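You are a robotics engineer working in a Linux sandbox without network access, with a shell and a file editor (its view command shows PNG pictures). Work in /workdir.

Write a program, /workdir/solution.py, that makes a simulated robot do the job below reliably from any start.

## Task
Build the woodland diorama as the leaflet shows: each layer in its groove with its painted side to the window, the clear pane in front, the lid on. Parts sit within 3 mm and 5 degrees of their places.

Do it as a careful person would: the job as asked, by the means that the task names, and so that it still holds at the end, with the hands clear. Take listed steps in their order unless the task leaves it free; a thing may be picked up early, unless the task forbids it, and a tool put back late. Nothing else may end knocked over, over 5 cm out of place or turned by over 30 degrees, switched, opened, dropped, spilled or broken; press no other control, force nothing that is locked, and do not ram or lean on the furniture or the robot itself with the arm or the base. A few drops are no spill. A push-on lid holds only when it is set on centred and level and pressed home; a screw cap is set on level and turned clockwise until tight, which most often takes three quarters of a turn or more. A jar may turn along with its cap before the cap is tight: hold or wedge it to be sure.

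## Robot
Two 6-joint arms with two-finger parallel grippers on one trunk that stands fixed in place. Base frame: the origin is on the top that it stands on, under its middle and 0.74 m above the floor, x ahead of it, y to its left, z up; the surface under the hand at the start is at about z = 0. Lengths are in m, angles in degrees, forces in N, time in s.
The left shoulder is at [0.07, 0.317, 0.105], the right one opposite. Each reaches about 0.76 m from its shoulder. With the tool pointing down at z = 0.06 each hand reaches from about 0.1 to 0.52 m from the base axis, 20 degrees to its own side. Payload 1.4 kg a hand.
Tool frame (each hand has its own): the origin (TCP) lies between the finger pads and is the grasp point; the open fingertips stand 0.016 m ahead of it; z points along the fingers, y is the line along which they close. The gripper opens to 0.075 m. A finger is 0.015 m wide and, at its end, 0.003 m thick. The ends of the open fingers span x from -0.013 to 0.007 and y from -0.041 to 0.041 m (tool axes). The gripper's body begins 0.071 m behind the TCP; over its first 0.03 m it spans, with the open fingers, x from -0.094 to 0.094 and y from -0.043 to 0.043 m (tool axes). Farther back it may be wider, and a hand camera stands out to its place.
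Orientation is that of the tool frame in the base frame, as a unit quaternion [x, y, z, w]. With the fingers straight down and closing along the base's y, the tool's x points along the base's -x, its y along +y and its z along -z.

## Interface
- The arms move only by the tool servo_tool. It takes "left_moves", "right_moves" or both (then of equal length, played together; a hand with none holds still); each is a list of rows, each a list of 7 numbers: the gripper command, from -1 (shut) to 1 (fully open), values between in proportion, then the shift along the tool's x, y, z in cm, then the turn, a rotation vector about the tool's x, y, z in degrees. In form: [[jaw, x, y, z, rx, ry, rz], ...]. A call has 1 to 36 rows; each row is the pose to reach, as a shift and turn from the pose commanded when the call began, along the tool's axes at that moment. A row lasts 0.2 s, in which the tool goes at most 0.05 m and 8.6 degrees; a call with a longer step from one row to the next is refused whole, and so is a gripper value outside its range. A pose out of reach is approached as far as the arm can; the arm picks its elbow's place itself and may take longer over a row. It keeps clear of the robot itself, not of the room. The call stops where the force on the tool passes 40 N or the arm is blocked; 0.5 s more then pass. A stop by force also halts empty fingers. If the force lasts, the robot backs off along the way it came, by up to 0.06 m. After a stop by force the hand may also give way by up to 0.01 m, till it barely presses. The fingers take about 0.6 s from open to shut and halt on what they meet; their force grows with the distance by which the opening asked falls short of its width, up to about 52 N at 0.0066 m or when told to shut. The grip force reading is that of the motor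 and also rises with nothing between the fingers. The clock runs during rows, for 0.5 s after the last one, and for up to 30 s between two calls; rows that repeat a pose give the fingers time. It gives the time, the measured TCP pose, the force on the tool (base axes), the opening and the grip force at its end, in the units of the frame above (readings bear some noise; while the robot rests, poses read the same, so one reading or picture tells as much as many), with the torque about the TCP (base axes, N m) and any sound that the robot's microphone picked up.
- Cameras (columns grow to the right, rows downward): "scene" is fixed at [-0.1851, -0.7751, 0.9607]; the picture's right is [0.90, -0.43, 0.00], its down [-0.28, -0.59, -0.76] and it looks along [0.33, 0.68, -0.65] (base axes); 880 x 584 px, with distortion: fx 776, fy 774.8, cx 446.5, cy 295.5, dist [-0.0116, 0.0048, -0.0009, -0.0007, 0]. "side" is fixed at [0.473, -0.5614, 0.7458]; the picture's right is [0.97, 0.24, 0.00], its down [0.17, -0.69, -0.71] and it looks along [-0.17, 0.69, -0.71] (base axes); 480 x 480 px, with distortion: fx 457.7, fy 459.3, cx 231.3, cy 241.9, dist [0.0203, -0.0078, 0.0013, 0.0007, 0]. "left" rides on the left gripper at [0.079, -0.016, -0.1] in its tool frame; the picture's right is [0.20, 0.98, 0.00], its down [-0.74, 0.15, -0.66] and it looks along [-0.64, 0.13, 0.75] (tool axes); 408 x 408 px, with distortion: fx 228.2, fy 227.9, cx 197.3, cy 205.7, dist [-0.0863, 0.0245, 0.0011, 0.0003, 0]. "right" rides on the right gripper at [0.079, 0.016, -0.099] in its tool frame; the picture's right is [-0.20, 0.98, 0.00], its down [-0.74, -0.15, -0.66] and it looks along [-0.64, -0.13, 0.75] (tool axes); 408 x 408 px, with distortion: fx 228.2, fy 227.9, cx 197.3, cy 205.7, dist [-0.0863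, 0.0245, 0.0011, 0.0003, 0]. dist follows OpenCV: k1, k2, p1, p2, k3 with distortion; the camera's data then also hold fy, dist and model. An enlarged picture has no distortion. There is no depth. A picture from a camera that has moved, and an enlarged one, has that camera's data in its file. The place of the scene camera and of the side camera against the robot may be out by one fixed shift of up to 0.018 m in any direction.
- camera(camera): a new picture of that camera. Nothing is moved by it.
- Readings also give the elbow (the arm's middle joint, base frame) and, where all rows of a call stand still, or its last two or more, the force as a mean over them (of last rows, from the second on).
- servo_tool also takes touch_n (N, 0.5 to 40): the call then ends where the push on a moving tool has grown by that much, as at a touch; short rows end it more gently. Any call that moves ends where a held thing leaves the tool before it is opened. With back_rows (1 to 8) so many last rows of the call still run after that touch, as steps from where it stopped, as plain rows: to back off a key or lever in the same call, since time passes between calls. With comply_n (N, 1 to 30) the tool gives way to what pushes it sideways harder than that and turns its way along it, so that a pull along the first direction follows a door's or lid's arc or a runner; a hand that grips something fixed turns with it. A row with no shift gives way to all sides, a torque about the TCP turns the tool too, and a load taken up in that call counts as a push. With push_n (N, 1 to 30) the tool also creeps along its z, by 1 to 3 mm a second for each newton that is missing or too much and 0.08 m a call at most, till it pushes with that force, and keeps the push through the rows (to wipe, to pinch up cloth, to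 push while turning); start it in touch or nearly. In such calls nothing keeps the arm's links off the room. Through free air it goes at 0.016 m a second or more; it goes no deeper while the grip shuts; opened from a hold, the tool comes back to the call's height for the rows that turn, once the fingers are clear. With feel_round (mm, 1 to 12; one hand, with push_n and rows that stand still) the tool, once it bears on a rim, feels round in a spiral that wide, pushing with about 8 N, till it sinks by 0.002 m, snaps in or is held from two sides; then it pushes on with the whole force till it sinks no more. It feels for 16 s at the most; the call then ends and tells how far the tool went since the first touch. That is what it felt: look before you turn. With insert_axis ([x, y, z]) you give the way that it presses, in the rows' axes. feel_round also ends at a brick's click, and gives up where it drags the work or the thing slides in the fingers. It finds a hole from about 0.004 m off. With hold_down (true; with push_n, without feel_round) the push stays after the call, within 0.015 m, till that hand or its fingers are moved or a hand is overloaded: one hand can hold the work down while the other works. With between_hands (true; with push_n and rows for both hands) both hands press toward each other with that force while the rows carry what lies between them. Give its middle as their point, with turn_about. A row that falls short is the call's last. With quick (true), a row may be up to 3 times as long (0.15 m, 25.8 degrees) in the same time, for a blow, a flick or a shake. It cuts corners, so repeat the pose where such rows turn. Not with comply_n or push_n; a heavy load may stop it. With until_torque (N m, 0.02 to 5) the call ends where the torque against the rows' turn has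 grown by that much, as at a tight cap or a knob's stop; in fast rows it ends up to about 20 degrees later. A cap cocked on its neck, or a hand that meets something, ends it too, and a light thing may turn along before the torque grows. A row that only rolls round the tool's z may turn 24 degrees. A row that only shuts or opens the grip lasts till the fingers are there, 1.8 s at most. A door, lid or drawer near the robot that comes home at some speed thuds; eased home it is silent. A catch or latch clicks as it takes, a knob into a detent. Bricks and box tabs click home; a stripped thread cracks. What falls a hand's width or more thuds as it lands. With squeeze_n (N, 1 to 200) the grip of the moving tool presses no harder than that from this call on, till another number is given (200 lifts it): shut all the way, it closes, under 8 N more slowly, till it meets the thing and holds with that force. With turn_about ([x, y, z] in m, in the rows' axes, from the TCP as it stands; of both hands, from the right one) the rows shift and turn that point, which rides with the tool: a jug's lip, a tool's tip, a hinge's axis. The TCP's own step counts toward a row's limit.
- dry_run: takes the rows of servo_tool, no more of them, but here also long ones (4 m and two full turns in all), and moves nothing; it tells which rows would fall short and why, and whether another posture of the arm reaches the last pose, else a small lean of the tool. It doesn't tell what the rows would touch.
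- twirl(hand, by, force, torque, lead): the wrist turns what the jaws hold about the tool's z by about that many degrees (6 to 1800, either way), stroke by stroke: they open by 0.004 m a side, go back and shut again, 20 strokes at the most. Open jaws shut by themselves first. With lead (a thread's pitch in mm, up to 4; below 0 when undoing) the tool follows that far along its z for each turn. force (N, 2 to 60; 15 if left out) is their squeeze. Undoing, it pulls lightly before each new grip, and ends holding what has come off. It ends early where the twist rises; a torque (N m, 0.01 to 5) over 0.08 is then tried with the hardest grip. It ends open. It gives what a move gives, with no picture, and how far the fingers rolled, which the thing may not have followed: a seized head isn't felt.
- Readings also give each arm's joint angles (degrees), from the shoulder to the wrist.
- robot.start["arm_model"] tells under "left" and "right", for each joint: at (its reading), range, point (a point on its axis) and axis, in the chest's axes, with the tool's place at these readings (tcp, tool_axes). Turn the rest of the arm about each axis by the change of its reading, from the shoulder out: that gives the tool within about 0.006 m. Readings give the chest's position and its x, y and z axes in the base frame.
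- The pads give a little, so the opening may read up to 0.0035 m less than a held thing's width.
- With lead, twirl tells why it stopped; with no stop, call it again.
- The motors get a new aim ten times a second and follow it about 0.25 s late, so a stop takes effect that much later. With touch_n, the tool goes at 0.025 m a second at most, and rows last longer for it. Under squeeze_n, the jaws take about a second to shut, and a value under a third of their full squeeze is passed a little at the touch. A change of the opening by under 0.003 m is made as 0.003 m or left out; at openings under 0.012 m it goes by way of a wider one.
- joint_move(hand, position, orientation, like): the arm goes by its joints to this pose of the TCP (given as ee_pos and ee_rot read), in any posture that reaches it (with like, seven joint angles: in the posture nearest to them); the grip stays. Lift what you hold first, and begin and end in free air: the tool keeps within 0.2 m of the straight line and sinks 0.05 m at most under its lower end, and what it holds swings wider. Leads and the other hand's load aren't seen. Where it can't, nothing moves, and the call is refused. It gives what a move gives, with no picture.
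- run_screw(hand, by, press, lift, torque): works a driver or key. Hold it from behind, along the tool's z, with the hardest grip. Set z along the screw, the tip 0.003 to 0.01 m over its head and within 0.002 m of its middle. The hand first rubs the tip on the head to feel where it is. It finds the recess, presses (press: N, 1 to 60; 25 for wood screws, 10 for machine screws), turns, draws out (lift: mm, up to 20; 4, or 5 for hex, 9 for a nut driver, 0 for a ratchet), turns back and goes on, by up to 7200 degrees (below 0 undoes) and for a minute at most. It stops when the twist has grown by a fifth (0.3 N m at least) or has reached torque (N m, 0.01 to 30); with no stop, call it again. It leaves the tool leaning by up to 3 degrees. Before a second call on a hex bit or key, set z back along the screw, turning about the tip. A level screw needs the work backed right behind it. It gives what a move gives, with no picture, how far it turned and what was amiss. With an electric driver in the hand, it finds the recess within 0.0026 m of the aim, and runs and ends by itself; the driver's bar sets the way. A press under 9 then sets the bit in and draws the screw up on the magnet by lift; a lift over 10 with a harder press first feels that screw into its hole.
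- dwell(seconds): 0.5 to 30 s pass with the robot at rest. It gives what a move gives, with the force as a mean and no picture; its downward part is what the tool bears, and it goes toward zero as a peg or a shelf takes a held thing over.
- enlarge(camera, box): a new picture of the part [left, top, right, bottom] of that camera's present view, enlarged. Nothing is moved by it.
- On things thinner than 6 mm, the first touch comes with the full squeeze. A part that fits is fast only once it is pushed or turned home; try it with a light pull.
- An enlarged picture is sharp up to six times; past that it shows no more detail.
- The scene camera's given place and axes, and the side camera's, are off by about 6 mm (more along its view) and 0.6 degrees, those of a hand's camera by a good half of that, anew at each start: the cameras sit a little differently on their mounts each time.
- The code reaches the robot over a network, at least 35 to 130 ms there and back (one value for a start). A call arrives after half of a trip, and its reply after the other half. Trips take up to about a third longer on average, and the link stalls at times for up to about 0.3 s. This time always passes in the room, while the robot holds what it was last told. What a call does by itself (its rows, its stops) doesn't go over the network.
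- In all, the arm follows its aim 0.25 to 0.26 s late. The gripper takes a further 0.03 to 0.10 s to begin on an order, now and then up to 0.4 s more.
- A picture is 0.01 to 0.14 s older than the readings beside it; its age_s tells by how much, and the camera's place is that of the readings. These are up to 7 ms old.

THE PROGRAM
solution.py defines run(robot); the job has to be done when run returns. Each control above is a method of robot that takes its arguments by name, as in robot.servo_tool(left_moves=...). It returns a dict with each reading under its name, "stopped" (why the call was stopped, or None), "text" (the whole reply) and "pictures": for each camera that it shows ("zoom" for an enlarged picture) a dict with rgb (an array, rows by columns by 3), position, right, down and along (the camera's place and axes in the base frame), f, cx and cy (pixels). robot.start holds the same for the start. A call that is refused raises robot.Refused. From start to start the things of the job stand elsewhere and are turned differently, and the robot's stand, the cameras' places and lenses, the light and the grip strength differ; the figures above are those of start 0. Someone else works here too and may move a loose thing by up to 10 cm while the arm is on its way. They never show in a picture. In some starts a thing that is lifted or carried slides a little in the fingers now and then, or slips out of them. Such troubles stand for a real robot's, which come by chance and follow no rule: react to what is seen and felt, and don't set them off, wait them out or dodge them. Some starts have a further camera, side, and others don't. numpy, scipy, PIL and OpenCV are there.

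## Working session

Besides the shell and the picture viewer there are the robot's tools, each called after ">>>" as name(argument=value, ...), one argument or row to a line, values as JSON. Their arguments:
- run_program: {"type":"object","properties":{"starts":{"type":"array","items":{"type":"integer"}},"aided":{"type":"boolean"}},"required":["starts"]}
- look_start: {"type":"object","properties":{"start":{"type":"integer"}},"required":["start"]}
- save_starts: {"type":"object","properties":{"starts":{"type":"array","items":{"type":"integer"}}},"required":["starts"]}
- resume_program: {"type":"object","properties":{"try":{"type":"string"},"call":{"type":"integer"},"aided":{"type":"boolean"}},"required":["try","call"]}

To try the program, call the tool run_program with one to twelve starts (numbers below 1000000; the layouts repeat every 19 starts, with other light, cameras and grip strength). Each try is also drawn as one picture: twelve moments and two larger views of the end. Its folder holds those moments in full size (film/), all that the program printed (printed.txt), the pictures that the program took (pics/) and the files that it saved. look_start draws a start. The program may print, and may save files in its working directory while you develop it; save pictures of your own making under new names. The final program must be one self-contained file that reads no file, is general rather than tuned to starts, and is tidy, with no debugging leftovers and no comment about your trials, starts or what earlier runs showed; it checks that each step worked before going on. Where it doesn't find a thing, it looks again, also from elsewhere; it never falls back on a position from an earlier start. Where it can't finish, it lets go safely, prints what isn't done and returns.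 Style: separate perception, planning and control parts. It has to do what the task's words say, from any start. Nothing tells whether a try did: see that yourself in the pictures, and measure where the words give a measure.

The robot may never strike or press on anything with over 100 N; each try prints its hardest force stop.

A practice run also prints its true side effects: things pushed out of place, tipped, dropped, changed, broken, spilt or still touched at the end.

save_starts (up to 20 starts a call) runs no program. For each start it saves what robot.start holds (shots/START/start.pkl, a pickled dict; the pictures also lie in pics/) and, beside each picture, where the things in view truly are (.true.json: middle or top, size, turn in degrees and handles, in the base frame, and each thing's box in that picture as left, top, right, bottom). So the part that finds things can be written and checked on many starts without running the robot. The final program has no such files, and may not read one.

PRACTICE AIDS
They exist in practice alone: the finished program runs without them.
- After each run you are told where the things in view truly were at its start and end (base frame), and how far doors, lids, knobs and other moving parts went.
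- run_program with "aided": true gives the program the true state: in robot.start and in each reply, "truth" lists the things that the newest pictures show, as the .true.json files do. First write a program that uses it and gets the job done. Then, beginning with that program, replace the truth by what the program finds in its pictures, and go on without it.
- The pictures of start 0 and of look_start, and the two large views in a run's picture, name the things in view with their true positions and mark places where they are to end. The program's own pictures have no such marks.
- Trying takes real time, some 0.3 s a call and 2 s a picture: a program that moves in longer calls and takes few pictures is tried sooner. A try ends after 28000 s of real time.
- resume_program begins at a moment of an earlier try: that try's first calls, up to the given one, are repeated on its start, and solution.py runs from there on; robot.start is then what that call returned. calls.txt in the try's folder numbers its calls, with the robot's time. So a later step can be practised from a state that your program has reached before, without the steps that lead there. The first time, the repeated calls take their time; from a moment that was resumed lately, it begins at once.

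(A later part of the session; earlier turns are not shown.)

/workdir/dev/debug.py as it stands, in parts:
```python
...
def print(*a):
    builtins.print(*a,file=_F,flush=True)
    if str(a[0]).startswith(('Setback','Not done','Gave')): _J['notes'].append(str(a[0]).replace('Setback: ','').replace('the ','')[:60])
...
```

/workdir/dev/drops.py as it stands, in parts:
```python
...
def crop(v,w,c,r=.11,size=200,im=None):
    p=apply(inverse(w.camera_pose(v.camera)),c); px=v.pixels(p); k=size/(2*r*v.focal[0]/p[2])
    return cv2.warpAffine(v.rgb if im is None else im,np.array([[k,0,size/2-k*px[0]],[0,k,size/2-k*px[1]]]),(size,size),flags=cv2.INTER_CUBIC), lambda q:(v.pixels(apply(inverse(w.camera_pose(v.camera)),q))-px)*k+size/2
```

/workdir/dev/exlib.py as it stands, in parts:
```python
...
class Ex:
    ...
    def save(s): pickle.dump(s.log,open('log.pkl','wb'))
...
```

>>> run_program(
  starts=[272,273,274,275,276,277,278,279,280,281],
)

```text
start 272: the program ran to its end; ended at 624 s after 347 calls; force stops 0; side effects: none; picture: runs/047_start272/film.png
truly, at the start (base frame, m): diorama case middle [0.365, 0.133, 0.062], turned -93.0 degrees; blue sky layer middle [0.355, 0.412, 0.058], turned -103.0 degrees; purple mountain layer middle [0.224, 0.443, 0.058], turned -103.0 degrees; teal hill layer middle [0.253, -0.211, 0.058], turned -109.0 degrees; green fir layer middle [0.443, 0.391, 0.058], turned -103.0 degrees; yellow fence layer middle [0.312, 0.423, 0.058], turned -103.0 degrees; red toadstool layer middle [0.399, 0.401, 0.058], turned -103.0 degrees; black bough layer middle [0.268, 0.432, 0.058], turned -103.0 degrees; clear pane middle [0.213, -0.198, 0.058], turned -109.0 degrees; skylight lid middle [0.369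, -0.25, 0.036], turned -109.0 degrees; lid board middle [0.329, -0.237, 0.014], turned -109.0 degrees; floral paper pad middle [0.63, -0.325, 0.006], turned -88.0 degrees; layer rack middle [0.334, 0.417, 0.014], turned -103.0 degrees; door lever middle [-0.111, 0.772, 0.281], turned to -0.0 degrees (shut 0.0, open 40.0)
truly, at the end (base frame, m): diorama case middle [0.365, 0.133, 0.062], turned -93.0 degrees; blue sky layer middle [0.435, 0.13, 0.072], turned -93.0 degrees; purple mountain layer middle [0.415, 0.13, 0.072], turned -93.0 degrees; teal hill layer middle [0.395, 0.131, 0.072], turned -93.0 degrees; green fir layer middle [0.375, 0.134, 0.072], turned -93.0 degrees; yellow fence layer middle [0.355, 0.133, 0.072], turned -93.0 degrees; red toadstool layer middle [0.335, 0.134, 0.072], turned -93.0 degrees; black bough layer middle [0.315, 0.135, 0.072], turned -93.0 degrees; clear pane middle [0.296, 0.138, 0.072], turned -93.0 degrees; skylight lid middle [0.364, 0.133, 0.125], turned -93.0 degrees; layer rack middle [0.334, 0.417, 0.014], turned -103.0 degrees; lid board middle [0.329, -0.237, 0.014], turned -109.0 degrees; floral paper pad middle [0.63, -0.325, 0.006], turned -88.0 degrees; diorama leaflet middle [0.632, 0.094, 0.133], turned -90.0 degrees; ledger paper pad middle [0.63, 0.56, 0.006], turned -93.0 degrees
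truly, parts that move: door lever turns from 0 (shut) to 40 (open) degrees: -0 at the start, -0 to -0 on the way, -0 at the end
Setback: stopped in row 8 (left hand): the held thing left the tool; the commanded pose is now the measured one.

start 273: the program ran to its end; ended at 558 s after 334 calls; force stops 0; side effects: none; picture: runs/047_start273/film.png
truly, at the start (base frame, m): diorama case middle [0.283, -0.258, 0.062], turned -82.0 degrees; blue sky layer middle [0.248, 0.076, 0.058], turned -81.0 degrees; purple mountain layer middle [0.115, 0.055, 0.058], turned -81.0 degrees; teal hill layer middle [0.186, -0.538, 0.058], turned -89.0 degrees; green fir layer middle [0.337, 0.091, 0.058], turned -81.0 degrees; yellow fence layer middle [0.204, 0.069, 0.058], turned -81.0 degrees; red toadstool layer middle [0.293, 0.083, 0.058], turned -81.0 degrees; black bough layer middle [0.159, 0.062, 0.058], turned -81.0 degrees; clear pane middle [0.144, -0.539, 0.058], turned -89.0 degrees; skylight lid middle [0.308, -0.536, 0.036], turned -89.0 degrees; diorama leaflet middle [0.525, -0.24, 0.133], turned -90.0 degrees; ledger paper pad middle [0.53, 0.26, 0.006], turned -93.0 degrees; layer rack middle [0.227, 0.073, 0.014], turned -81.0 degrees; lid board middle [0.266, -0.537, 0.014], turned -89.0 degrees; floral paper pad middle [0.53, -0.625, 0.006], turned -88.0 degrees
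truly, at the end (base frame, m): diorama case middle [0.283, -0.258, 0.062], turned -82.0 degrees; blue sky layer middle [0.353, -0.248, 0.072], turned -82.0 degrees; purple mountain layer middle [0.333, -0.251, 0.072], turned -82.0 degrees; teal hill layer middle [0.313, -0.254, 0.072], turned -82.0 degrees; green fir layer middle [0.293, -0.256, 0.072], turned -82.0 degrees; yellow fence layer middle [0.274, -0.261, 0.072], turned -82.0 degrees; red toadstool layer middle [0.253, -0.262, 0.072], turned -82.0 degrees; black bough layer middle [0.234, -0.266, 0.072], turned -82.0 degrees; clear pane middle [0.214, -0.268, 0.072], turned -82.0 degrees; skylight lid middle [0.282, -0.259, 0.125], turned -82.0 degrees; diorama leaflet middle [0.525, -0.24, 0.133], turned -90.0 degrees; ledger paper pad middle [0.53, 0.26, 0.006], turned -93.0 degrees; lid board middle [0.266, -0.537, 0.014], turned -89.0 degrees; layer rack middle [0.227, 0.073, 0.014], turned -81.0 degrees; floral paper pad middle [0.53, -0.625, 0.006], turned -88.0 degrees
Setback: the black layer caught on the rim.

start 274: the program ran to its end; ended at 530 s after 295 calls; force stops 0; side effects: none; picture: runs/047_start274/film.png
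truly, at the start (base frame, m): diorama case middle [0.4, 0.101, 0.062], turned -98.0 degrees; blue sky layer middle [0.318, 0.417, 0.058], turned -110.0 degrees; purple mountain layer middle [0.191, 0.464, 0.058], turned -110.0 degrees; teal hill layer middle [0.263, -0.216, 0.058], turned -93.0 degrees; green fir layer middle [0.402, 0.386, 0.058], turned -110.0 degrees; yellow fence layer middle [0.276, 0.433, 0.058], turned -110.0 degrees; red toadstool layer middle [0.36, 0.401, 0.058], turned -110.0 degrees; black bough layer middle [0.234, 0.448, 0.058], turned -110.0 degrees; clear pane middle [0.221, -0.214, 0.058], turned -93.0 degrees; skylight lid middle [0.385, -0.222, 0.036], turned -93.0 degrees; lid board middle [0.343, -0.22, 0.014], turned -93.0 degrees; layer rack middle [0.297, 0.425, 0.014], turned -110.0 degrees; floral paper pad middle [0.63, -0.325, 0.006], turned -88.0 degrees; door lever middle [-0.111, 0.772, 0.281], turned to -0.0 degrees (shut 0.0, open 40.0); diorama leaflet middle [0.63, 0.077, 0.133], turned -90.0 degrees
truly, at the end (base frame, m): diorama case middle [0.4, 0.101, 0.062], turned -97.0 degrees; blue sky layer middle [0.47, 0.091, 0.072], turned -97.0 degrees; purple mountain layer middle [0.45, 0.094, 0.072], turned -97.0 degrees; teal hill layer middle [0.43, 0.097, 0.072], turned -97.0 degrees; green fir layer middle [0.41, 0.1, 0.072], turned -97.0 degrees; yellow fence layer middle [0.39, 0.101, 0.072], turned -97.0 degrees; red toadstool layer middle [0.37, 0.104, 0.072], turned -97.0 degrees; black bough layer middle [0.351, 0.108, 0.072], turned -97.0 degrees; clear pane middle [0.331, 0.11, 0.072], turned -98.0 degrees; skylight lid middle [0.399, 0.1, 0.125], turned -97.0 degrees; layer rack middle [0.297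, 0.425, 0.014], turned -110.0 degrees; lid board middle [0.343, -0.22, 0.014], turned -93.0 degrees; floral paper pad middle [0.63, -0.325, 0.006], turned -88.0 degrees; diorama leaflet middle [0.63, 0.077, 0.133], turned -90.0 degrees; ledger paper pad middle [0.63, 0.56, 0.006], turned -93.0 degrees
truly, parts that move: door lever turns from 0 (shut) to 40 (open) degrees: -0 at the start, -0 to -0 on the way, -0 at the end

start 275: the program ran to its end; ended at 496 s after 286 calls; force stops 0; side effects: none; picture: runs/047_start275/film.png
truly, at the start (base frame, m): diorama case middle [0.342, -0.234, 0.062], turned -84.0 degrees; blue sky layer middle [0.277, 0.084, 0.058], turned -71.0 degrees; purple mountain layer middle [0.15, 0.04, 0.058], turned -71.0 degrees; teal hill layer middle [0.202, -0.495, 0.058], turned -85.0 degrees; green fir layer middle [0.362, 0.114, 0.058], turned -71.0 degrees; yellow fence layer middle [0.235, 0.07, 0.058], turned -71.0 degrees; red toadstool layer middle [0.32, 0.099, 0.058], turned -71.0 degrees; black bough layer middle [0.192, 0.055, 0.058], turned -71.0 degrees; clear pane middle [0.16, -0.499, 0.058], turned -85.0 degrees; skylight lid middle [0.323, -0.485, 0.036], turned -85.0 degrees; lid board middle [0.281, -0.489, 0.014], turned -85.0 degrees; ledger paper pad middle [0.58, 0.31, 0.006], turned -93.0 degrees; layer rack middle [0.256, 0.077, 0.014], turned -71.0 degrees; floral paper pad middle [0.58, -0.575, 0.006], turned -88.0 degrees
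truly, at the end (base frame, m): diorama case middle [0.342, -0.234, 0.062], turned -84.0 degrees; blue sky layer middle [0.411, -0.227, 0.072], turned -84.0 degrees; purple mountain layer middle [0.392, -0.23, 0.072], turned -84.0 degrees; teal hill layer middle [0.372, -0.233, 0.072], turned -84.0 degrees; green fir layer middle [0.352, -0.233, 0.072], turned -84.0 degrees; yellow fence layer middle [0.332, -0.236, 0.072], turned -84.0 degrees; red toadstool layer middle [0.312, -0.237, 0.072], turned -84.0 degrees; black bough layer middle [0.293, -0.24, 0.072], turned -84.0 degrees; clear pane middle [0.272, -0.242, 0.072], turned -84.0 degrees; skylight lid middle [0.341, -0.234, 0.125], turned -84.0 degrees; lid board middle [0.281, -0.489, 0.014], turned -85.0 degrees; diorama leaflet middle [0.56, -0.162, 0.133], turned -90.0 degrees; ledger paper pad middle [0.58, 0.31, 0.006], turned -93.0 degrees; layer rack middle [0.257, 0.077, 0.014], turned -71.0 degrees; floral paper pad middle [0.58, -0.575, 0.006], turned -88.0 degrees

start 276: the program ran to its end; ended at 510 s after 285 calls; force stops 0; side effects: none; picture: runs/047_start276/film.png
truly, at the start (base frame, m): diorama case middle [0.373, 0.131, 0.062], turned -104.0 degrees; blue sky layer middle [0.336, 0.366, 0.058], turned -95.0 degrees; purple mountain layer middle [0.201, 0.378, 0.058], turned -95.0 degrees; teal hill layer middle [0.258, -0.214, 0.058], turned -111.0 degrees; green fir layer middle [0.425, 0.358, 0.058], turned -95.0 degrees; yellow fence layer middle [0.291, 0.37, 0.058], turned -95.0 degrees; red toadstool layer middle [0.38, 0.362, 0.058], turned -95.0 degrees; black bough layer middle [0.246, 0.374, 0.058], turned -95.0 degrees; clear pane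 middle [0.219, -0.199, 0.058], turned -111.0 degrees; skylight lid middle [0.372, -0.259, 0.036], turned -111.0 degrees; lid board middle [0.333, -0.243, 0.014], turned -111.0 degrees; layer rack middle [0.314, 0.368, 0.014], turned -95.0 degrees; floral paper pad middle [0.63, -0.325, 0.006], turned -88.0 degrees; door lever middle [-0.111, 0.772, 0.281], turned to -0.0 degrees (shut 0.0, open 40.0)
truly, at the end (base frame, m): diorama case middle [0.373, 0.131, 0.062], turned -104.0 degrees; blue sky layer middle [0.441, 0.114, 0.072], turned -104.0 degrees; purple mountain layer middle [0.422, 0.119, 0.072], turned -104.0 degrees; teal hill layer middle [0.403, 0.125, 0.072], turned -104.0 degrees; green fir layer middle [0.384, 0.13, 0.072], turned -104.0 degrees; yellow fence layer middle [0.363, 0.133, 0.072], turned -104.0 degrees; red toadstool layer middle [0.345, 0.139, 0.072], turned -104.0 degrees; black bough layer middle [0.324, 0.142, 0.072], turned -104.0 degrees; clear pane middle [0.305, 0.148, 0.072], turned -104.0 degrees; skylight lid middle [0.372, 0.131, 0.125], turned -104.0 degrees; layer rack middle [0.314, 0.368, 0.014], turned -95.0 degrees; lid board middle [0.333, -0.243, 0.014], turned -111.0 degrees; diorama leaflet middle [0.608, 0.179, 0.133], turned -91.0 degrees; floral paper pad middle [0.63, -0.325, 0.006], turned -88.0 degrees; ledger paper pad middle [0.63, 0.56, 0.006], turned -93.0 degrees
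truly, parts that move: door lever turns from 0 (shut) to 40 (open) degrees: -0 at the start, -0 to -0 on the way, -0 at the end

start 277: the program ran to its end; ended at 537 s after 323 calls; force stops 0; side effects: none; picture: runs/047_start277/film.png
truly, at the start (base frame, m): diorama case middle [0.244, -0.216, 0.062], turned -79.0 degrees; blue sky layer middle [0.283, 0.09, 0.058], turned -81.0 degrees; purple mountain layer middle [0.149, 0.069, 0.058], turned -81.0 degrees; teal hill layer middle [0.193, -0.479, 0.058], turned -104.0 degrees; green fir layer middle [0.372, 0.104, 0.058], turned -81.0 degrees; yellow fence layer middle [0.238, 0.083, 0.058], turned -81.0 degrees; red toadstool layer middle [0.327, 0.097, 0.058], turned -81.0 degrees; black bough layer middle [0.194, 0.076, 0.058], turned -81.0 degrees; clear pane middle [0.152, -0.468, 0.058], turned -104.0 degrees; skylight lid middle [0.311, -0.509, 0.036], turned -104.0 degrees; diorama leaflet middle [0.564, -0.155, 0.133], turned -86.0 degrees; ledger paper pad middle [0.58, 0.31, 0.006], turned -93.0 degrees; lid board middle [0.27, -0.499, 0.014], turned -104.0 degrees; layer rack middle [0.261, 0.086, 0.014], turned -81.0 degrees; floral paper pad middle [0.58, -0.575, 0.006], turned -88.0 degrees
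truly, at the end (base frame, m): diorama case middle [0.244, -0.216, 0.062], turned -79.0 degrees; blue sky layer middle [0.313, -0.204, 0.072], turned -79.0 degrees; purple mountain layer middle [0.294, -0.208, 0.072], turned -79.0 degrees; teal hill layer middle [0.273, -0.211, 0.072], turned -79.0 degrees; green fir layer middle [0.254, -0.213, 0.072], turned -79.0 degrees; yellow fence layer middle [0.234, -0.217, 0.072], turned -79.0 degrees; red toadstool layer middle [0.215, -0.221, 0.072], turned -79.0 degrees; black bough layer middle [0.195, -0.225, 0.072], turned -79.0 degrees; clear pane middle [0.175, -0.228, 0.072], turned -79.0 degrees; skylight lid middle [0.244, -0.216, 0.125], turned -79.0 degrees; lid board middle [0.27, -0.499, 0.014], turned -104.0 degrees; diorama leaflet middle [0.564, -0.155, 0.133], turned -86.0 degrees; ledger paper pad middle [0.58, 0.31, 0.006], turned -93.0 degrees; layer rack middle [0.262, 0.086, 0.014], turned -81.0 degrees; floral paper pad middle [0.58, -0.575, 0.006], turned -88.0 degrees
Setback: the yellow layer caught on the rim.
Setback: the black layer caught on the rim.

start 278: the program ran to its end; ended at 642 s after 392 calls; force stops 0; side effects: none; picture: runs/047_start278/film.png
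truly, at the start (base frame, m): diorama case middle [0.256, 0.119, 0.062], turned -105.0 degrees; blue sky layer middle [0.367, 0.404, 0.058], turned -101.0 degrees; purple mountain layer middle [0.234, 0.428, 0.058], turned -101.0 degrees; teal hill layer middle [0.268, -0.198, 0.058], turned -92.0 degrees; green fir layer middle [0.455, 0.387, 0.058], turned -101.0 degrees; yellow fence layer middle [0.323, 0.412, 0.058], turned -101.0 degrees; red toadstool layer middle [0.411, 0.395, 0.058], turned -101.0 degrees; black bough layer middle [0.279, 0.42, 0.058], turned -101.0 degrees; clear pane middle [0.226, -0.197, 0.058], turned -92.0 degrees; skylight lid middle [0.39, -0.203, 0.036], turned -92.0 degrees; lid board middle [0.348, -0.201, 0.014], turned -92.0 degrees; layer rack middle [0.345, 0.408, 0.014], turned -101.0 degrees; floral paper pad middle [0.63, -0.325, 0.006], turned -88.0 degrees; diorama leaflet middle [0.627, 0.084, 0.133], turned -90.0 degrees
truly, at the end (base frame, m): diorama case middle [0.256, 0.119, 0.062], turned -105.0 degrees; blue sky layer middle [0.323, 0.102, 0.072], turned -105.0 degrees; purple mountain layer middle [0.304, 0.106, 0.072], turned -105.0 degrees; teal hill layer middle [0.285, 0.11, 0.072], turned -105.0 degrees; green fir layer middle [0.265, 0.117, 0.072], turned -105.0 degrees; yellow fence layer middle [0.246, 0.121, 0.072], turned -105.0 degrees; red toadstool layer middle [0.227, 0.127, 0.072], turned -105.0 degrees; black bough layer middle [0.208, 0.131, 0.072], turned -105.0 degrees; clear pane middle [0.188, 0.136, 0.072], turned -105.0 degrees; skylight lid middle [0.255, 0.119, 0.125], turned -105.0 degrees; layer rack middle [0.345, 0.408, 0.014], turned -101.0 degrees; lid board middle [0.348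, -0.201, 0.014], turned -92.0 degrees; floral paper pad middle [0.63, -0.325, 0.006], turned -88.0 degrees; diorama leaflet middle [0.627, 0.084, 0.133], turned -90.0 degrees; ledger paper pad middle [0.63, 0.56, 0.006], turned -93.0 degrees
Setback: the purple layer is out of reach.
Setback: the red layer is out of reach.
Setback: the clear pane caught on the rim.
Setback: the clear pane caught on the rim.
Setback: the clear pane caught on the rim.
Setback: the clear pane caught on the rim.
Setback: the clear pane caught on the rim.
Setback: the clear pane caught on the rim.

start 279: the program ran to its end; ended at 786 s after 415 calls; force stops 0; side effects: none; picture: runs/047_start279/film.png
truly, at the start (base frame, m): diorama case middle [0.389, 0.129, 0.062], turned -115.0 degrees; blue sky layer middle [0.338, 0.425, 0.058], turned -69.0 degrees; purple mountain layer middle [0.212, 0.376, 0.058], turned -69.0 degrees; teal hill layer middle [0.279, -0.213, 0.058], turned -91.0 degrees; green fir layer middle [0.422, 0.458, 0.058], turned -69.0 degrees; yellow fence layer middle [0.296, 0.409, 0.058], turned -69.0 degrees; red toadstool layer middle [0.38, 0.442, 0.058], turned -69.0 degrees; black bough layer middle [0.254, 0.393, 0.058], turned -69.0 degrees; clear pane middle [0.237, -0.212, 0.058], turned -91.0 degrees; skylight lid middle [0.401, -0.215, 0.036], turned -91.0 degrees; lid board middle [0.359, -0.214, 0.014], turned -91.0 degrees; layer rack middle [0.318, 0.417, 0.014], turned -69.0 degrees; floral paper pad middle [0.63, -0.325, 0.006], turned -88.0 degrees; door lever middle [-0.111, 0.772, 0.281], turned to -0.0 degrees (shut 0.0, open 40.0); diorama leaflet middle [0.625, 0.06, 0.133], turned -90.0 degrees
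truly, at the end (base frame, m): diorama case middle [0.279, 0.089, 0.062], turned -87.0 degrees; blue sky layer middle [0.349, 0.093, 0.072], turned -87.0 degrees; purple mountain layer middle [0.329, 0.091, 0.072], turned -87.0 degrees; teal hill layer middle [0.309, 0.091, 0.072], turned -87.0 degrees; green fir layer middle [0.288, 0.09, 0.072], turned -87.0 degrees; yellow fence layer middle [0.269, 0.089, 0.072], turned -87.0 degrees; red toadstool layer middle [0.249, 0.088, 0.072], turned -87.0 degrees; black bough layer middle [0.229, 0.087, 0.072], turned -87.0 degrees; clear pane middle [0.209, 0.085, 0.072], turned -88.0 degrees; skylight lid middle [0.278, 0.089, 0.125], turned -87.0 degrees; layer rack middle [0.318, 0.417, 0.014], turned -69.0 degrees; lid board middle [0.359, -0.214, 0.014], turned -91.0 degrees; floral paper pad middle [0.63, -0.325, 0.006], turned -88.0 degrees; ledger paper pad middle [0.63, 0.56, 0.006], turned -93.0 degrees
truly, parts that move: door lever turns from 0 (shut) to 40 (open) degrees: -0 at the start, -0 to -0 on the way, -0 at the end
Setback: the purple layer is out of reach.

start 280: the program ran to its end; ended at 581 s after 341 calls; force stops 0; side effects: none; picture: runs/047_start280/film.png
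truly, at the start (base frame, m): diorama case middle [0.324, 0.108, 0.062], turned -63.0 degrees; blue sky layer middle [0.384, 0.378, 0.058], turned -88.0 degrees; purple mountain layer middle [0.249, 0.372, 0.058], turned -88.0 degrees; teal hill layer middle [0.239, -0.238, 0.058], turned -95.0 degrees; green fir layer middle [0.474, 0.382, 0.058], turned -88.0 degrees; yellow fence layer middle [0.339, 0.376, 0.058], turned -88.0 degrees; red toadstool layer middle [0.429, 0.38, 0.058], turned -88.0 degrees; black bough layer middle [0.294, 0.374, 0.058], turned -88.0 degrees; clear pane middle [0.197, -0.234, 0.058], turned -95.0 degrees; skylight lid middle [0.36, -0.25, 0.036], turned -95.0 degrees; lid board middle [0.318, -0.246, 0.014], turned -95.0 degrees; floral paper pad middle [0.63, -0.325, 0.006], turned -88.0 degrees; layer rack middle [0.362, 0.377, 0.014], turned -88.0 degrees; door lever middle [-0.111, 0.772, 0.281], turned to -0.0 degrees (shut 0.0, open 40.0); diorama leaflet middle [0.624, 0.04, 0.133], turned -93.0 degrees
truly, at the end (base frame, m): diorama case middle [0.324, 0.108, 0.062], turned -63.0 degrees; blue sky layer middle [0.386, 0.139, 0.072], turned -63.0 degrees; purple mountain layer middle [0.368, 0.131, 0.072], turned -63.0 degrees; teal hill layer middle [0.35, 0.122, 0.072], turned -63.0 degrees; green fir layer middle [0.333, 0.113, 0.072], turned -63.0 degrees; yellow fence layer middle [0.315, 0.105, 0.072], turned -63.0 degrees; red toadstool layer middle [0.297, 0.096, 0.072], turned -63.0 degrees; black bough layer middle [0.279, 0.086, 0.072], turned -63.0 degrees; clear pane middle [0.261, 0.078, 0.072], turned -63.0 degrees; skylight lid middle [0.323, 0.108, 0.125], turned -63.0 degrees; layer rack middle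 [0.362, 0.377, 0.014], turned -88.0 degrees; lid board middle [0.318, -0.246, 0.014], turned -95.0 degrees; floral paper pad middle [0.63, -0.325, 0.006], turned -88.0 degrees; ledger paper pad middle [0.63, 0.56, 0.006], turned -93.0 degrees; diorama leaflet middle [0.624, 0.04, 0.133], turned -93.0 degrees
truly, parts that move: door lever turns from 0 (shut) to 40 (open) degrees: -0 at the start, -0 to -0 on the way, -0 at the end
Setback: this grip does not take the purple layer to its place.
Setback: the lid caught on the rim.

start 281: the program ran to its end; ended at 493 s after 281 calls; force stops 0; side effects: none; picture: runs/047_start281/film.png
truly, at the start (base frame, m): diorama case middle [0.245, 0.119, 0.062], turned -82.0 degrees; blue sky layer middle [0.351, 0.422, 0.058], turned -90.0 degrees; purple mountain layer middle [0.216, 0.422, 0.058], turned -90.0 degrees; teal hill layer middle [0.24, -0.196, 0.058], turned -116.0 degrees; green fir layer middle [0.441, 0.422, 0.058], turned -90.0 degrees; yellow fence layer middle [0.306, 0.422, 0.058], turned -90.0 degrees; red toadstool layer middle [0.396, 0.422, 0.058], turned -90.0 degrees; black bough layer middle [0.261, 0.422, 0.058], turned -90.0 degrees; clear pane middle [0.202, -0.178, 0.058], turned -116.0 degrees; skylight lid middle [0.35, -0.249, 0.036], turned -116.0 degrees; lid board middle [0.312, -0.231, 0.014], turned -116.0 degrees; layer rack middle [0.329, 0.422, 0.014], turned -90.0 degrees; floral paper pad middle [0.63, -0.325, 0.006], turned -88.0 degrees; door lever middle [-0.111, 0.772, 0.281], turned to -0.0 degrees (shut 0.0, open 40.0); diorama leaflet middle [0.619, 0.063, 0.133], turned -89.0 degrees
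truly, at the end (base frame, m): diorama case middle [0.245, 0.119, 0.062], turned -82.0 degrees; blue sky layer middle [0.315, 0.128, 0.072], turned -82.0 degrees; purple mountain layer middle [0.294, 0.126, 0.072], turned -82.0 degrees; teal hill layer middle [0.275, 0.122, 0.072], turned -82.0 degrees; green fir layer middle [0.255, 0.121, 0.072], turned -82.0 degrees; yellow fence layer middle [0.235, 0.117, 0.072], turned -82.0 degrees; red toadstool layer middle [0.215, 0.115, 0.072], turned -82.0 degrees; black bough layer middle [0.195, 0.112, 0.072], turned -82.0 degrees; clear pane middle [0.175, 0.11, 0.072], turned -82.0 degrees; skylight lid middle [0.244, 0.118, 0.125], turned -82.0 degrees; layer rack middle [0.329, 0.422, 0.014], turned -90.0 degrees; lid board middle [0.312, -0.231, 0.014], turned -116.0 degrees; floral paper pad middle [0.63, -0.325, 0.006], turned -88.0 degrees; ledger paper pad middle [0.63, 0.56, 0.006], turned -93.0 degrees; diorama leaflet middle [0.619, 0.063, 0.133], turned -89.0 degrees
truly, parts that move: door lever turns from 0 (shut) to 40 (open) degrees: -0 at the start, -0 to -0 on the way, -0 at the end
```

View /workdir/runs/047_start279/film.png

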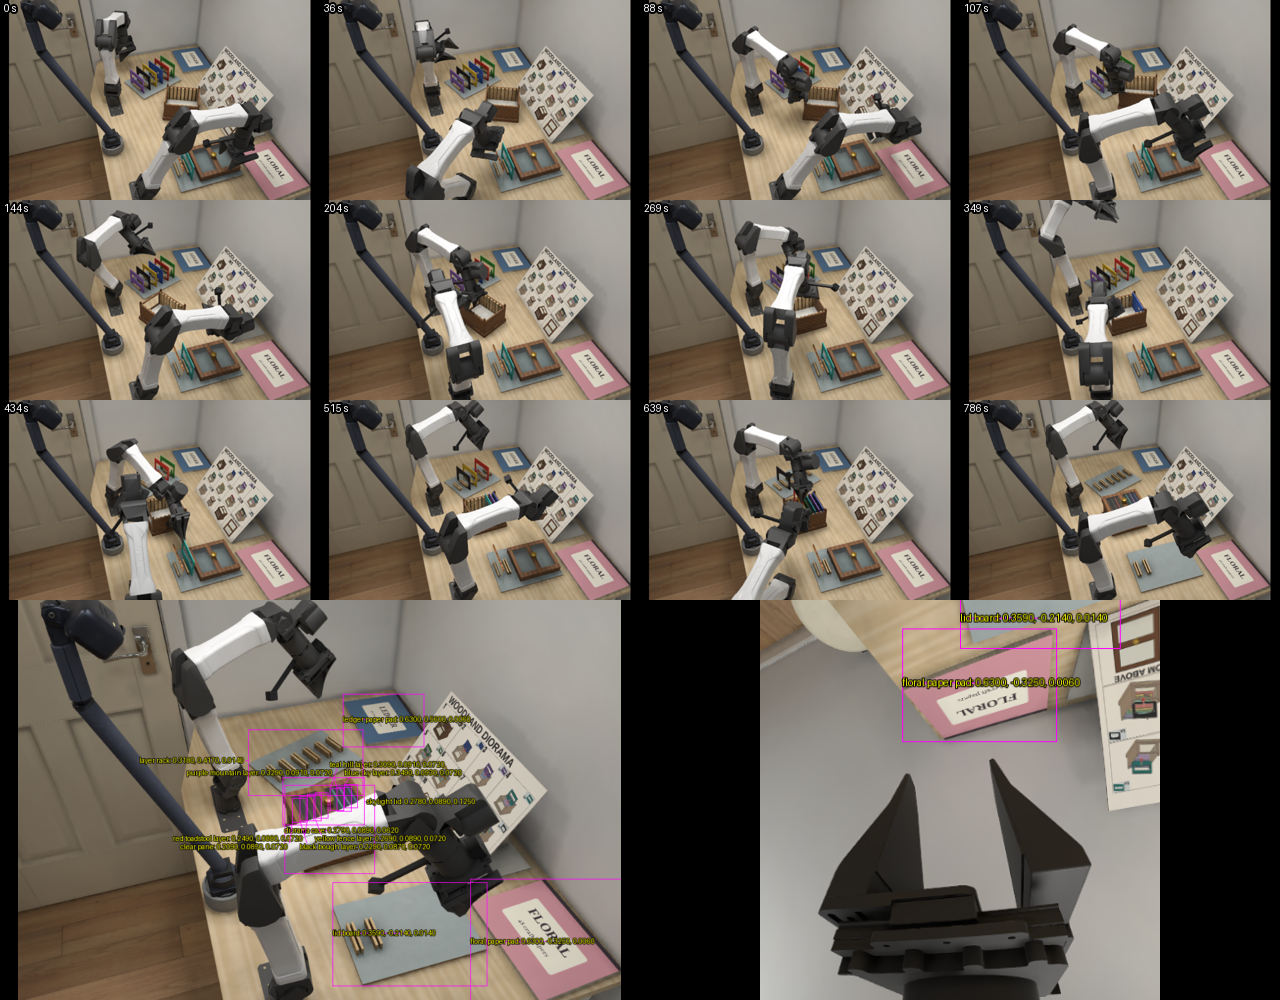

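View /workdir/runs/047_start278/film.png

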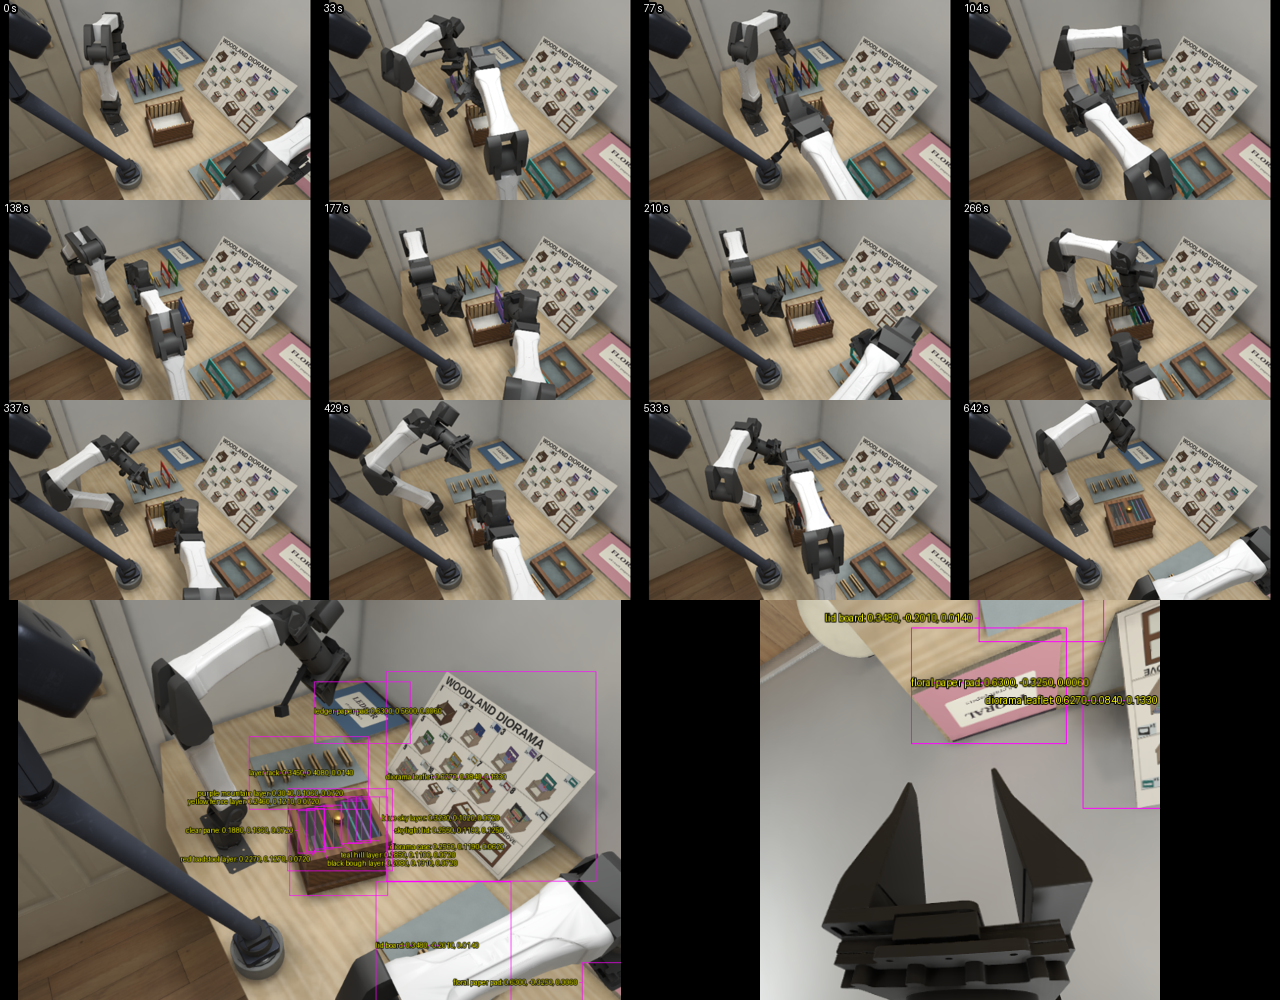

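```bash
cd /workdir && cat src/k_*.py
```

```text
# ======================================================================
# Control: handling the parts
# ======================================================================

LIGHT_SQUEEZE = 15


class Hands:
    def __init__(self, world, scout, arms):
        self.world, self.scout, self.arms = world, scout, arms
        self.tried = {name: [] for name in SEATS}

    def close_on(self, hand, name):
        """Shut the fingers on a part, and make sure that it is between them."""
        world = self.world
        before = world.relative(name, hand)
        self.arms.open_to(hand, 0.0)
        if self.arms.empty(hand) or not -0.0015 < handling_of(name).width - self.arms.width(hand) < 0.0037:
            raise Trouble(f"the fingers missed the {name}")
        if name == "lid":
            knob = apply(before, (0, 0, KNOB_MIDDLE))
            world.put(name, hand, shift(y=-knob[1]) @ before, spread(2, 3))
        else:
            normal = before[:3, 1]
            flat = twist_to_pose(np.r_[0, 0, 0, np.cross(normal, (0, np.sign(normal[1]), 0))]) @ before
            world.put(name, hand, shift(y=-flat[1, 3]) @ flat, PINCHED)

    def back_off(self, hand, name):
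        """Let go and withdraw. A finger that reaches through a layer's window has little room."""
        arms, wide = self.arms, handling_of(name).wide
        arms.open_to(hand, arms.width(hand) + 0.016 if FACE_PINCH < arms.width(hand) < 0.033 else wide)
        arms.glide(hand, [self.world.pose(hand) @ shift(z=-BACK_OFF)], CAREFUL)

    def lift(self, hand, name, way, stands):
        """Raise a part from the first of some poses of the tool. If one of some stands comes along, put it back."""
        arms = self.arms
        arms.glide(hand, way[1:], GENTLE)
        if arms.empty(hand):
            raise Trouble(f"the {name} did not come along")
        if any(self.scout.in_place(stand) is False for stand in stands):
            arms.glide(hand, way[-2::-1], GENTLE)
            self.back_off(hand, name)
            raise Trouble(f"the {name} does not come free")

    def pick(self, name):
        """Take a part that stands upright. If that fails, the part is left there and the hand withdraws."""
        world, scout, arms, handling = self.world, self.scout, self.arms, handling_of(name)
        hand, tool = choose_grip(world, name, self.tried[name])
        self.tried[name].append((hand, tool))
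        stand, free = world.things[name], len(handling.lifting) - 1
        group = [stand.parent, name] if stand.parent else [name]
        track = lifting_track(world, hand, name, tool)
        scout.post_watcher(hand, name, tool, solve_joints(hand, track[[0, -1]]))
        arms.open_to(hand, handling.wide)
        arms.travel(hand, solve_joints(hand, track[free]))
        world.doubt(group[0], NUDGED)
        scout.confirm(group, hand)
        track = lifting_track(world, hand, name, tool)
        try:
            arms.glide(hand, track[free::-1], CAREFUL)
            scout.confirm(group, hand)
            track = lifting_track(world, hand, name, tool)
            arms.settle(hand, track[0])
            self.close_on(hand, name)
            self.lift(hand, name, track[:4], group[:-1])
        except Trouble:
            arms.open_to(hand, handling.wide)
            if world.holder(name):
                world.put(name, *stand, IN_SLOT)
            arms.glide(hand, track[3:free + 1], CAREFUL)
            raise
        arms.glide(hand, track[4:], CAREFUL)

    def reach_for(self, rescue):
        """Take the fingers to just before a fallen thing, under the cameras. Gives the tool's way."""
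        world, scout, arms, name, hand = self.world, self.scout, self.arms, rescue.name, rescue.hand
        postures = solve_joints(hand, world.pose(name) @ rescue.way[[0, -1]])
        arms.travel(OTHER[hand], viewpoint(world, OTHER[hand], world.outline(name), lambda ways: ways[:, 2], postures))
        arms.open_to(hand, rescue.opening)
        arms.travel(hand, postures[0])
        world.doubt(name, NUDGED)
        scout.confirm([name], hand, 2)
        arms.glide(hand, world.pose(name) @ rescue.way[:2], CAREFUL)
        scout.confirm([name], hand, 2)
        way = world.pose(name) @ rescue.way
        arms.settle(hand, way[1])
        return way

    def shove(self, rescue):
        """Slide a layer sideways with the shut fingertips, and stand back to look."""
        self.arms.glide(rescue.hand, self.reach_for(rescue)[[2, 3, 1, 0]], GENTLE)
        self.scout.point_camera(rescue.hand, rescue.name)
        self.scout.inspect_slide(rescue.name)

    def pick_up(self, rescue, squeeze):
        """Take a fallen thing in whatever way the fingers can get at it."""
        world, arms, name, hand, way = self.world, self.arms, rescue.name, rescue.hand, self.reach_for(rescue)
        try:
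            arms.glide(hand, shift(z=-rescue.press) @ way[2:], GENTLE)
            if not rescue.press:
                arms.settle(hand, way[-1])
            arms.open_to(hand, 0.0, squeeze)
            if arms.empty(hand) or arms.width(hand) > rescue.widest:
                raise Trouble(f"the fingers did not close on the {name} alone")
        except Trouble:
            arms.open_to(hand, rescue.opening)
            arms.glide(hand, way[2::-1], CAREFUL)
            raise
        world.put(name, hand, inverse(rescue.held), 3 * ROUGHLY)
        self.lift(hand, name, [way[-1], pose(rescue.lift) @ way[-1]], stands_touching(world, name))
        if arms.width(hand) < FACE_PINCH:
            arms.open_to(hand, 0.0)

    def hand_over(self, name):
        """Pass a part to the other hand, in the air between the arms."""
        world, scout, arms, giver = self.world, self.scout, self.arms, self.world.holder(name)
        taker = OTHER[giver]
        place, tool = plan_handover(world, giver, name)
        arms.open_to(taker, handling_of(name).wide)
        arms.park(taker)
        arms.travel(giver, solve_joints(giver, place @ world.relative(giver, name)))
        arms.travel(taker, solve_joints(taker, place @ tool @ shift(z=-BACK_OFF)))
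        scout.watch(name, giver, wanted=3)
        try:
            arms.glide(taker, world.pose(name) @ tool @ shift(z=[-BACK_OFF, 0]), CAREFUL)
            scout.watch(name, giver)
            arms.settle(taker, world.pose(name) @ tool)
            self.close_on(taker, name)
        finally:
            self.back_off(OTHER[world.holder(name)], name)
        arms.park(giver)

    def way_in(self, hand, name):
        track = seating_track(self.world, hand, name, self.world.relative(hand, name))
        if track is None:
            raise NoWay(f"this grip does not take the {name} to its place")
        return track

    def seat(self, name):
        """Lower a held part into its place under the cameras, and let go."""
        world, scout, arms, handling = self.world, self.scout, self.arms, handling_of(name)
        hand = world.holder(name)
        scout.post_watcher(hand, name, world.relative(hand, name))
        arms.travel(hand, solve_joints(hand, self.way_in(hand, name)[-1]))
        scout.post_watcher(hand, name, world.relative(hand, name))
        world.doubt("case", NUDGED)
        scout.watch(name, OTHER[hand], ["case"])
        scout.inspect_way_up(name)
        track = self.way_in(hand, name)
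        arms.glide(hand, track[:-4:-1], GENTLE)
        try:
            scout.watch(name, OTHER[hand], ["case"])
            track = self.way_in(hand, name)
            arms.settle(hand, track[-3], apply(world.relative(name, hand), MODELS[name].feet))
            arms.glide(hand, track[-4:-6:-1], GENTLE)
            scout.watch(name, OTHER[hand], ["case"])
            if (np.abs(world.off_seat(name)) > (0.004, 0.003, handling.seating[-4][0] - 0.003)).any():
                raise Trouble(f"the {name} caught on the rim")
            track = self.way_in(hand, name)
        except Trouble:
            arms.glide(hand, track[-3:], CAREFUL)
            raise
        arms.glide(hand, track[-6::-1], GENTLE)
        arms.open_to(hand, handling.narrow)
        world.put(name, "case", SEATS[name], LET_GO)
        arms.glide(hand, track[1:3], CAREFUL)

    def set_down(self, name):
        """Stand the case, or lay a part, on a free bit of the table."""
        world, arms, hand = self.world, self.arms, self.world.holder(name)
        above, tool = standing_way(world) if name == "case" else laying_way(world, name)
        arms.park(OTHER[hand])
        arms.travel(hand, solve_joints(hand, above), CAREFUL)
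        arms.glide(hand, [shift(z=-HOVER) @ tool], GENTLE)
        world.put(name, None, world.pose(name), ROUGHLY)
        self.back_off(hand, name)
```

```bash
cd /workdir; ls runs/047_start279 runs/047_start279/film; cat runs/047_start279/printed.txt; cat src/h_u*.py; grep -n "inspect_case" -A22 src/j_*.py | head -60
```

```text
runs/047_start279:
calls.txt
film
film.png
pics
printed.txt
solution.py

runs/047_start279/film:
00_0s.png
01_36s.png
02_88s.png
03_107s.png
04_144s.png
05_204s.png
06_269s.png
07_349s.png
08_434s.png
09_515s.png
10_639s.png
11_786s.png
Setback: the purple layer is out of reach.


# ======================================================================
# Planning: standing the case up if it has been knocked over
# ======================================================================

CASE_OPENING, CASE_LIFT = 0.044, CASE_DROOP + 0.05


def between_stands(world):
    """The place for the case: within reach of both hands, with its window to the robot."""
    return on_table(0.3, np.mean([world.middle(stand)[1] for stand in SLOTS]), -90)


def faces_robot(placed):
    return upright(placed) and placed[0, 1] > 0.7


def case_places(world, count=1500):
    """Free places where the case could stand, the best first, and their costs."""
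    moves = RANDOM.normal(0, (0.05, 0.04, 50), (count, 3))
    costs = np.square(moves / (0.05, 0.04, 20)).clip(0, 6).sum(1) + HANDOVER_COST * (np.abs(moves[:, 2]) > 30)
    places, footprint = between_stands(world) @ on_table(*moves.T, HOVER), part_balls("case") * (1.2, 1.2, 1, 1)
    space = Space(world, "left", 0.0, ["case"])
    order = [index for index in np.argsort(costs) if space.block_gaps(move_balls(places[index], footprint)) > 0.004]
    return places[order], costs[order]


def case_holds(count=30000):
    """Pinches on the rim of a wall, if possible not on the window. Pitched fingers straighten the case as it rises."""
    quarter, flip = RANDOM.integers(4, size=count), RANDOM.choice((0, 180), count)
    offset, depth, tilt, pitch = RANDOM.uniform((-0.05, 0.012, -70, -30), (0.05, 0.025, 70, 30), (count, 4)).T
    walls = np.where(quarter % 2, RIB_FACE + WALL_OUTSIDE, END_INSIDE + END_OUTSIDE) / 2
    pinches = turn("z", 90 * quarter) @ shift(offset, walls, CASE_RIM - depth)
    tools = turn("z", flip) @ turn("y", 180 + tilt) @ shift(z=-PINCH)
    costs = 60 * np.abs(offset) + 0.05 / depth + (tilt / 40) ** 2 + (pitch / 15) ** 2 + np.array([2, 0, 20, 0])[quarter]
    ways = (pinches @ turn("x", pitch) @ tools)[:, None] @ STRAIGHT_IN
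    return Holds(ways, pinches @ tools, CASE_OPENING, CASE_OPENING, 0.0, costs)


def plan_case_lift(world):
    """The best way for either hand to lift the case so that it can be stood up."""
    (places, place_costs), holds, options = case_places(world), case_holds(), []
    ways, lift = world.pose("case") @ holds.ways[:, [0, -1]], CASE_LIFT * UP
    for hand in HANDS:
        space, later = (Space(world, hand, holds.opening, [OTHER[hand], *names]) for names in ([], ["case"]))
        joints = solve_joints(hand, np.concatenate([ways, pose(lift) @ ways[:, 1:]], 1))
        margins = space.margin(joints).min(1)
        costs = holds.costs + (12 - margins).clip(0) / 4
        for index in np.nonzero(margins > 3)[0]:
            if all(costs[index] < option.cost for option in options) and space.clearance(joints[index, :2]).min() > 0.003:
                with suppress(NoWay):
                    cost = costs[index] + place_costs[setting_way(later, places @ holds.held[index], CASE_LIFT)[0]]
                    options.append(Rescue(cost, "case", hand, holds.ways[index], holds.held[index],
                                          holds.opening, holds.widest, 0.0, lift))
    if not options:
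        raise NoWay("no grip stands the case up")
    return min(options, key=lambda option: option.cost)


def standing_way(world):
    """The tool's way down with the held case: to the best place that it can reach, or else straight down."""
    hand, below = world.holder("case"), shift(z=HOVER - world.outline("case")[:, 2].min()) @ world.pose("case")
    space = Space(world, hand, CASE_OPENING, [OTHER[hand], "case"])
    return setting_way(space, np.r_[case_places(world)[0], [below]] @ world.relative(hand, "case"), CASE_LIFT)[1]
157:    def inspect_case(self):
158-        """Whenever the case has been found anew, make sure of its front and of its grooves."""
159-        world = self.world
160-        if "case" not in world.inspected:
161-            self.point_cameras("case")
162-            self.eyes.tell_lookalikes_apart("case", CASE_LOOKALIKES, ON_TABLE / 8 if upright(world.pose("case")) else ROUGHLY)
163-            world.inspected.add("case")
164-
165-    def inspect_slide(self, name):
166-        """Find out how far a layer has been pushed along its length."""
167-        self.eyes.tell_lookalikes_apart(name, SLIDES, IN_SLOT if self.world.things[name].parent else ROUGHLY)
168-
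169-    def inspect_way_up(self, name):
170-        """Make sure which way up a painted layer is held, if it has ever fallen."""
171-        if name in self.fallen and name not in EITHER_WAY_ROUND:
172-            self.eyes.tell_lookalikes_apart(name, WAYS_UP, PINCHED)
173-
174-    def find_in_fingers(self, name, hand):
175-        """Show a held part to the other hand's camera, and find out how it hangs."""
176-        world, eyes, arms, other = self.world, self.eyes, self.arms, OTHER[hand]
177-        arms.park(other)
178-        arms.travel(hand, showing_posture(world, hand, name))
179-        glimpses, face = [], world.pose(name)[:3, 1]
```

```bash
cd /workdir && head -c 600 truths.txt; echo; wc truths.txt; sed -n 1,130p runs/047_start279/calls.txt | grep -v camera | cut -c1-110 | head -70
```

```text
== 0
   diorama case ([0.358, 0.141, 0.062], [0.16, 0.184, 0.123], -93.0)
   layer rack ([0.317, 0.4, 0.014], [0.2, 0.28, 0.028], -103.0)
   lid board ([0.335, -0.218, 0.014], [0.2, 0.28, 0.028], -106.0)
   skylight lid ([0.375, -0.229, 0.036], [0.158, 0.182, 0.055], -106.0)
   diorama leaflet ([0.633, 0.05, 0.133], [0.42, 0.193, 0.265], -90.0)
   clear pane ([0.218, -0.185, 0.058], [0.13, 0.004, 0.1], -106.0)
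    [('blue', [0.339, 0.395], -103.0), ('purple', [0.207, 0.426], -103.0), ('teal', [0.258, -0.196], -106.0), ('green', [0.427, 0.374], -103.0), ('yellow', [0.295, 0.406], -103.0), ('red
  171  1875 14658 truths.txt
1 13.3 s servo_tool
2 16.1 s servo_tool
5 20.6 s servo_tool
7 27.1 s servo_tool
9 31.4 s servo_tool
11 36.1 s servo_tool
13 36.4 s enlarge
14 36.6 s enlarge
15 36.8 s enlarge
16 37.0 s enlarge
17 54.3 s servo_tool
18 57.2 s servo_tool
19 57.2 s enlarge
20 57.3 s enlarge
21 57.4 s enlarge
22 57.5 s enlarge
23 74.8 s servo_tool
24 76.0 s servo_tool
25 82.6 s servo_tool
26 82.7 s enlarge
27 83.0 s enlarge
28 85.1 s servo_tool
29 85.2 s enlarge
30 85.4 s enlarge
31 86.6 s servo_tool
32 87.8 s servo_tool
33 90.9 s servo_tool
34 92.1 s servo_tool
35 93.3 s servo_tool
36 94.5 s servo_tool
37 95.8 s servo_tool
38 101.0 s servo_tool
39 101.1 s enlarge
40 101.4 s enlarge
41 101.6 s enlarge
42 106.9 s servo_tool
43 110.5 s servo_tool
44 115.5 s servo_tool
45 116.7 s servo_tool
46 118.8 s servo_tool
47 125.6 s servo_tool
48 126.8 s servo_tool
49 128.0 s servo_tool
50 129.3 s servo_tool
51 135.2 s servo_tool
52 135.3 s enlarge
53 143.8 s servo_tool
54 143.8 s enlarge
55 144.3 s enlarge
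56 144.5 s enlarge
57 160.5 s servo_tool
58 160.6 s enlarge
59 163.3 s servo_tool
60 163.3 s enlarge
61 163.6 s enlarge
62 163.8 s enlarge
63 180.0 s enlarge
64 180.3 s enlarge
65 182.9 s servo_tool
66 186.0 s servo_tool
67 186.1 s enlarge
68 186.2 s enlarge
69 186.3 s enlarge
70 186.4 s enlarge
71 194.1 s servo_tool
72 195.5 s servo_tool
73 199.5 s servo_tool
74 199.6 s enlarge
75 199.8 s enlarge
76 201.7 s servo_tool
```

```bash
cd /workdir && python -c "
from PIL import Image
import glob
fs=sorted(glob.glob('runs/047_start279/film/*.png'))
ims=[Image.open(fs[i]).convert('RGB') for i in (0,2,3,4,5,6)]
print(ims[0].size)
W,H=ims[0].size
box=(int(W*.28),int(H*.2),int(W*.78),int(H*.8))
ims=[i.crop(box) for i in ims]
w,h=ims[0].size
s=Image.new('RGB',(3*w,2*h))
for k,i in enumerate(ims): s.paste(i,(k%3*w,k//3*h))
s.save('v/a.png')
"; grep -A1 "^== " truths.txt | grep -v "^--" | paste - - | cut -c1-100
```

```text
(640, 400)
== 0	   diorama case ([0.358, 0.141, 0.062], [0.16, 0.184, 0.123], -93.0)
== 1	   diorama case ([0.3, 0.125, 0.062], [0.16, 0.184, 0.123], -66.0)
== 2	   diorama case ([0.261, -0.261, 0.062], [0.16, 0.184, 0.123], -119.0)
== 3	   diorama case ([0.274, 0.119, 0.062], [0.16, 0.184, 0.123], -62.0)
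== 4	   diorama case ([0.396, -0.097, 0.082], [0.16, 0.184, 0.123], 99.0)
== 5	   diorama case ([0.275, -0.209, 0.062], [0.16, 0.184, 0.123], -79.0)
== 6	   diorama case ([0.365, 0.133, 0.062], [0.16, 0.184, 0.123], -93.0)
== 7	   diorama case ([0.283, -0.258, 0.062], [0.16, 0.184, 0.123], -82.0)
== 8	   diorama case ([0.4, 0.101, 0.062], [0.16, 0.184, 0.123], -98.0)
== 9	   diorama case ([0.342, -0.234, 0.062], [0.16, 0.184, 0.123], -84.0)
== 10	   diorama case ([0.373, 0.131, 0.062], [0.16, 0.184, 0.123], -104.0)
== 11	   diorama case ([0.244, -0.216, 0.062], [0.16, 0.184, 0.123], -79.0)
== 12	   diorama case ([0.256, 0.119, 0.062], [0.16, 0.184, 0.123], -105.0)
== 13	   diorama case ([0.389, 0.129, 0.062], [0.16, 0.184, 0.123], -115.0)
== 14	   diorama case ([0.324, 0.108, 0.062], [0.16, 0.184, 0.123], -63.0)
== 15	   diorama case ([0.245, 0.119, 0.062], [0.16, 0.184, 0.123], -82.0)
== 16	   diorama case ([0.385, 0.128, 0.062], [0.16, 0.184, 0.123], -99.0)
== 17	   diorama case ([0.235, -0.207, 0.062], [0.16, 0.184, 0.123], -113.0)
== 18	   diorama case ([0.276, -0.21, 0.062], [0.16, 0.184, 0.123], -79.0)
```

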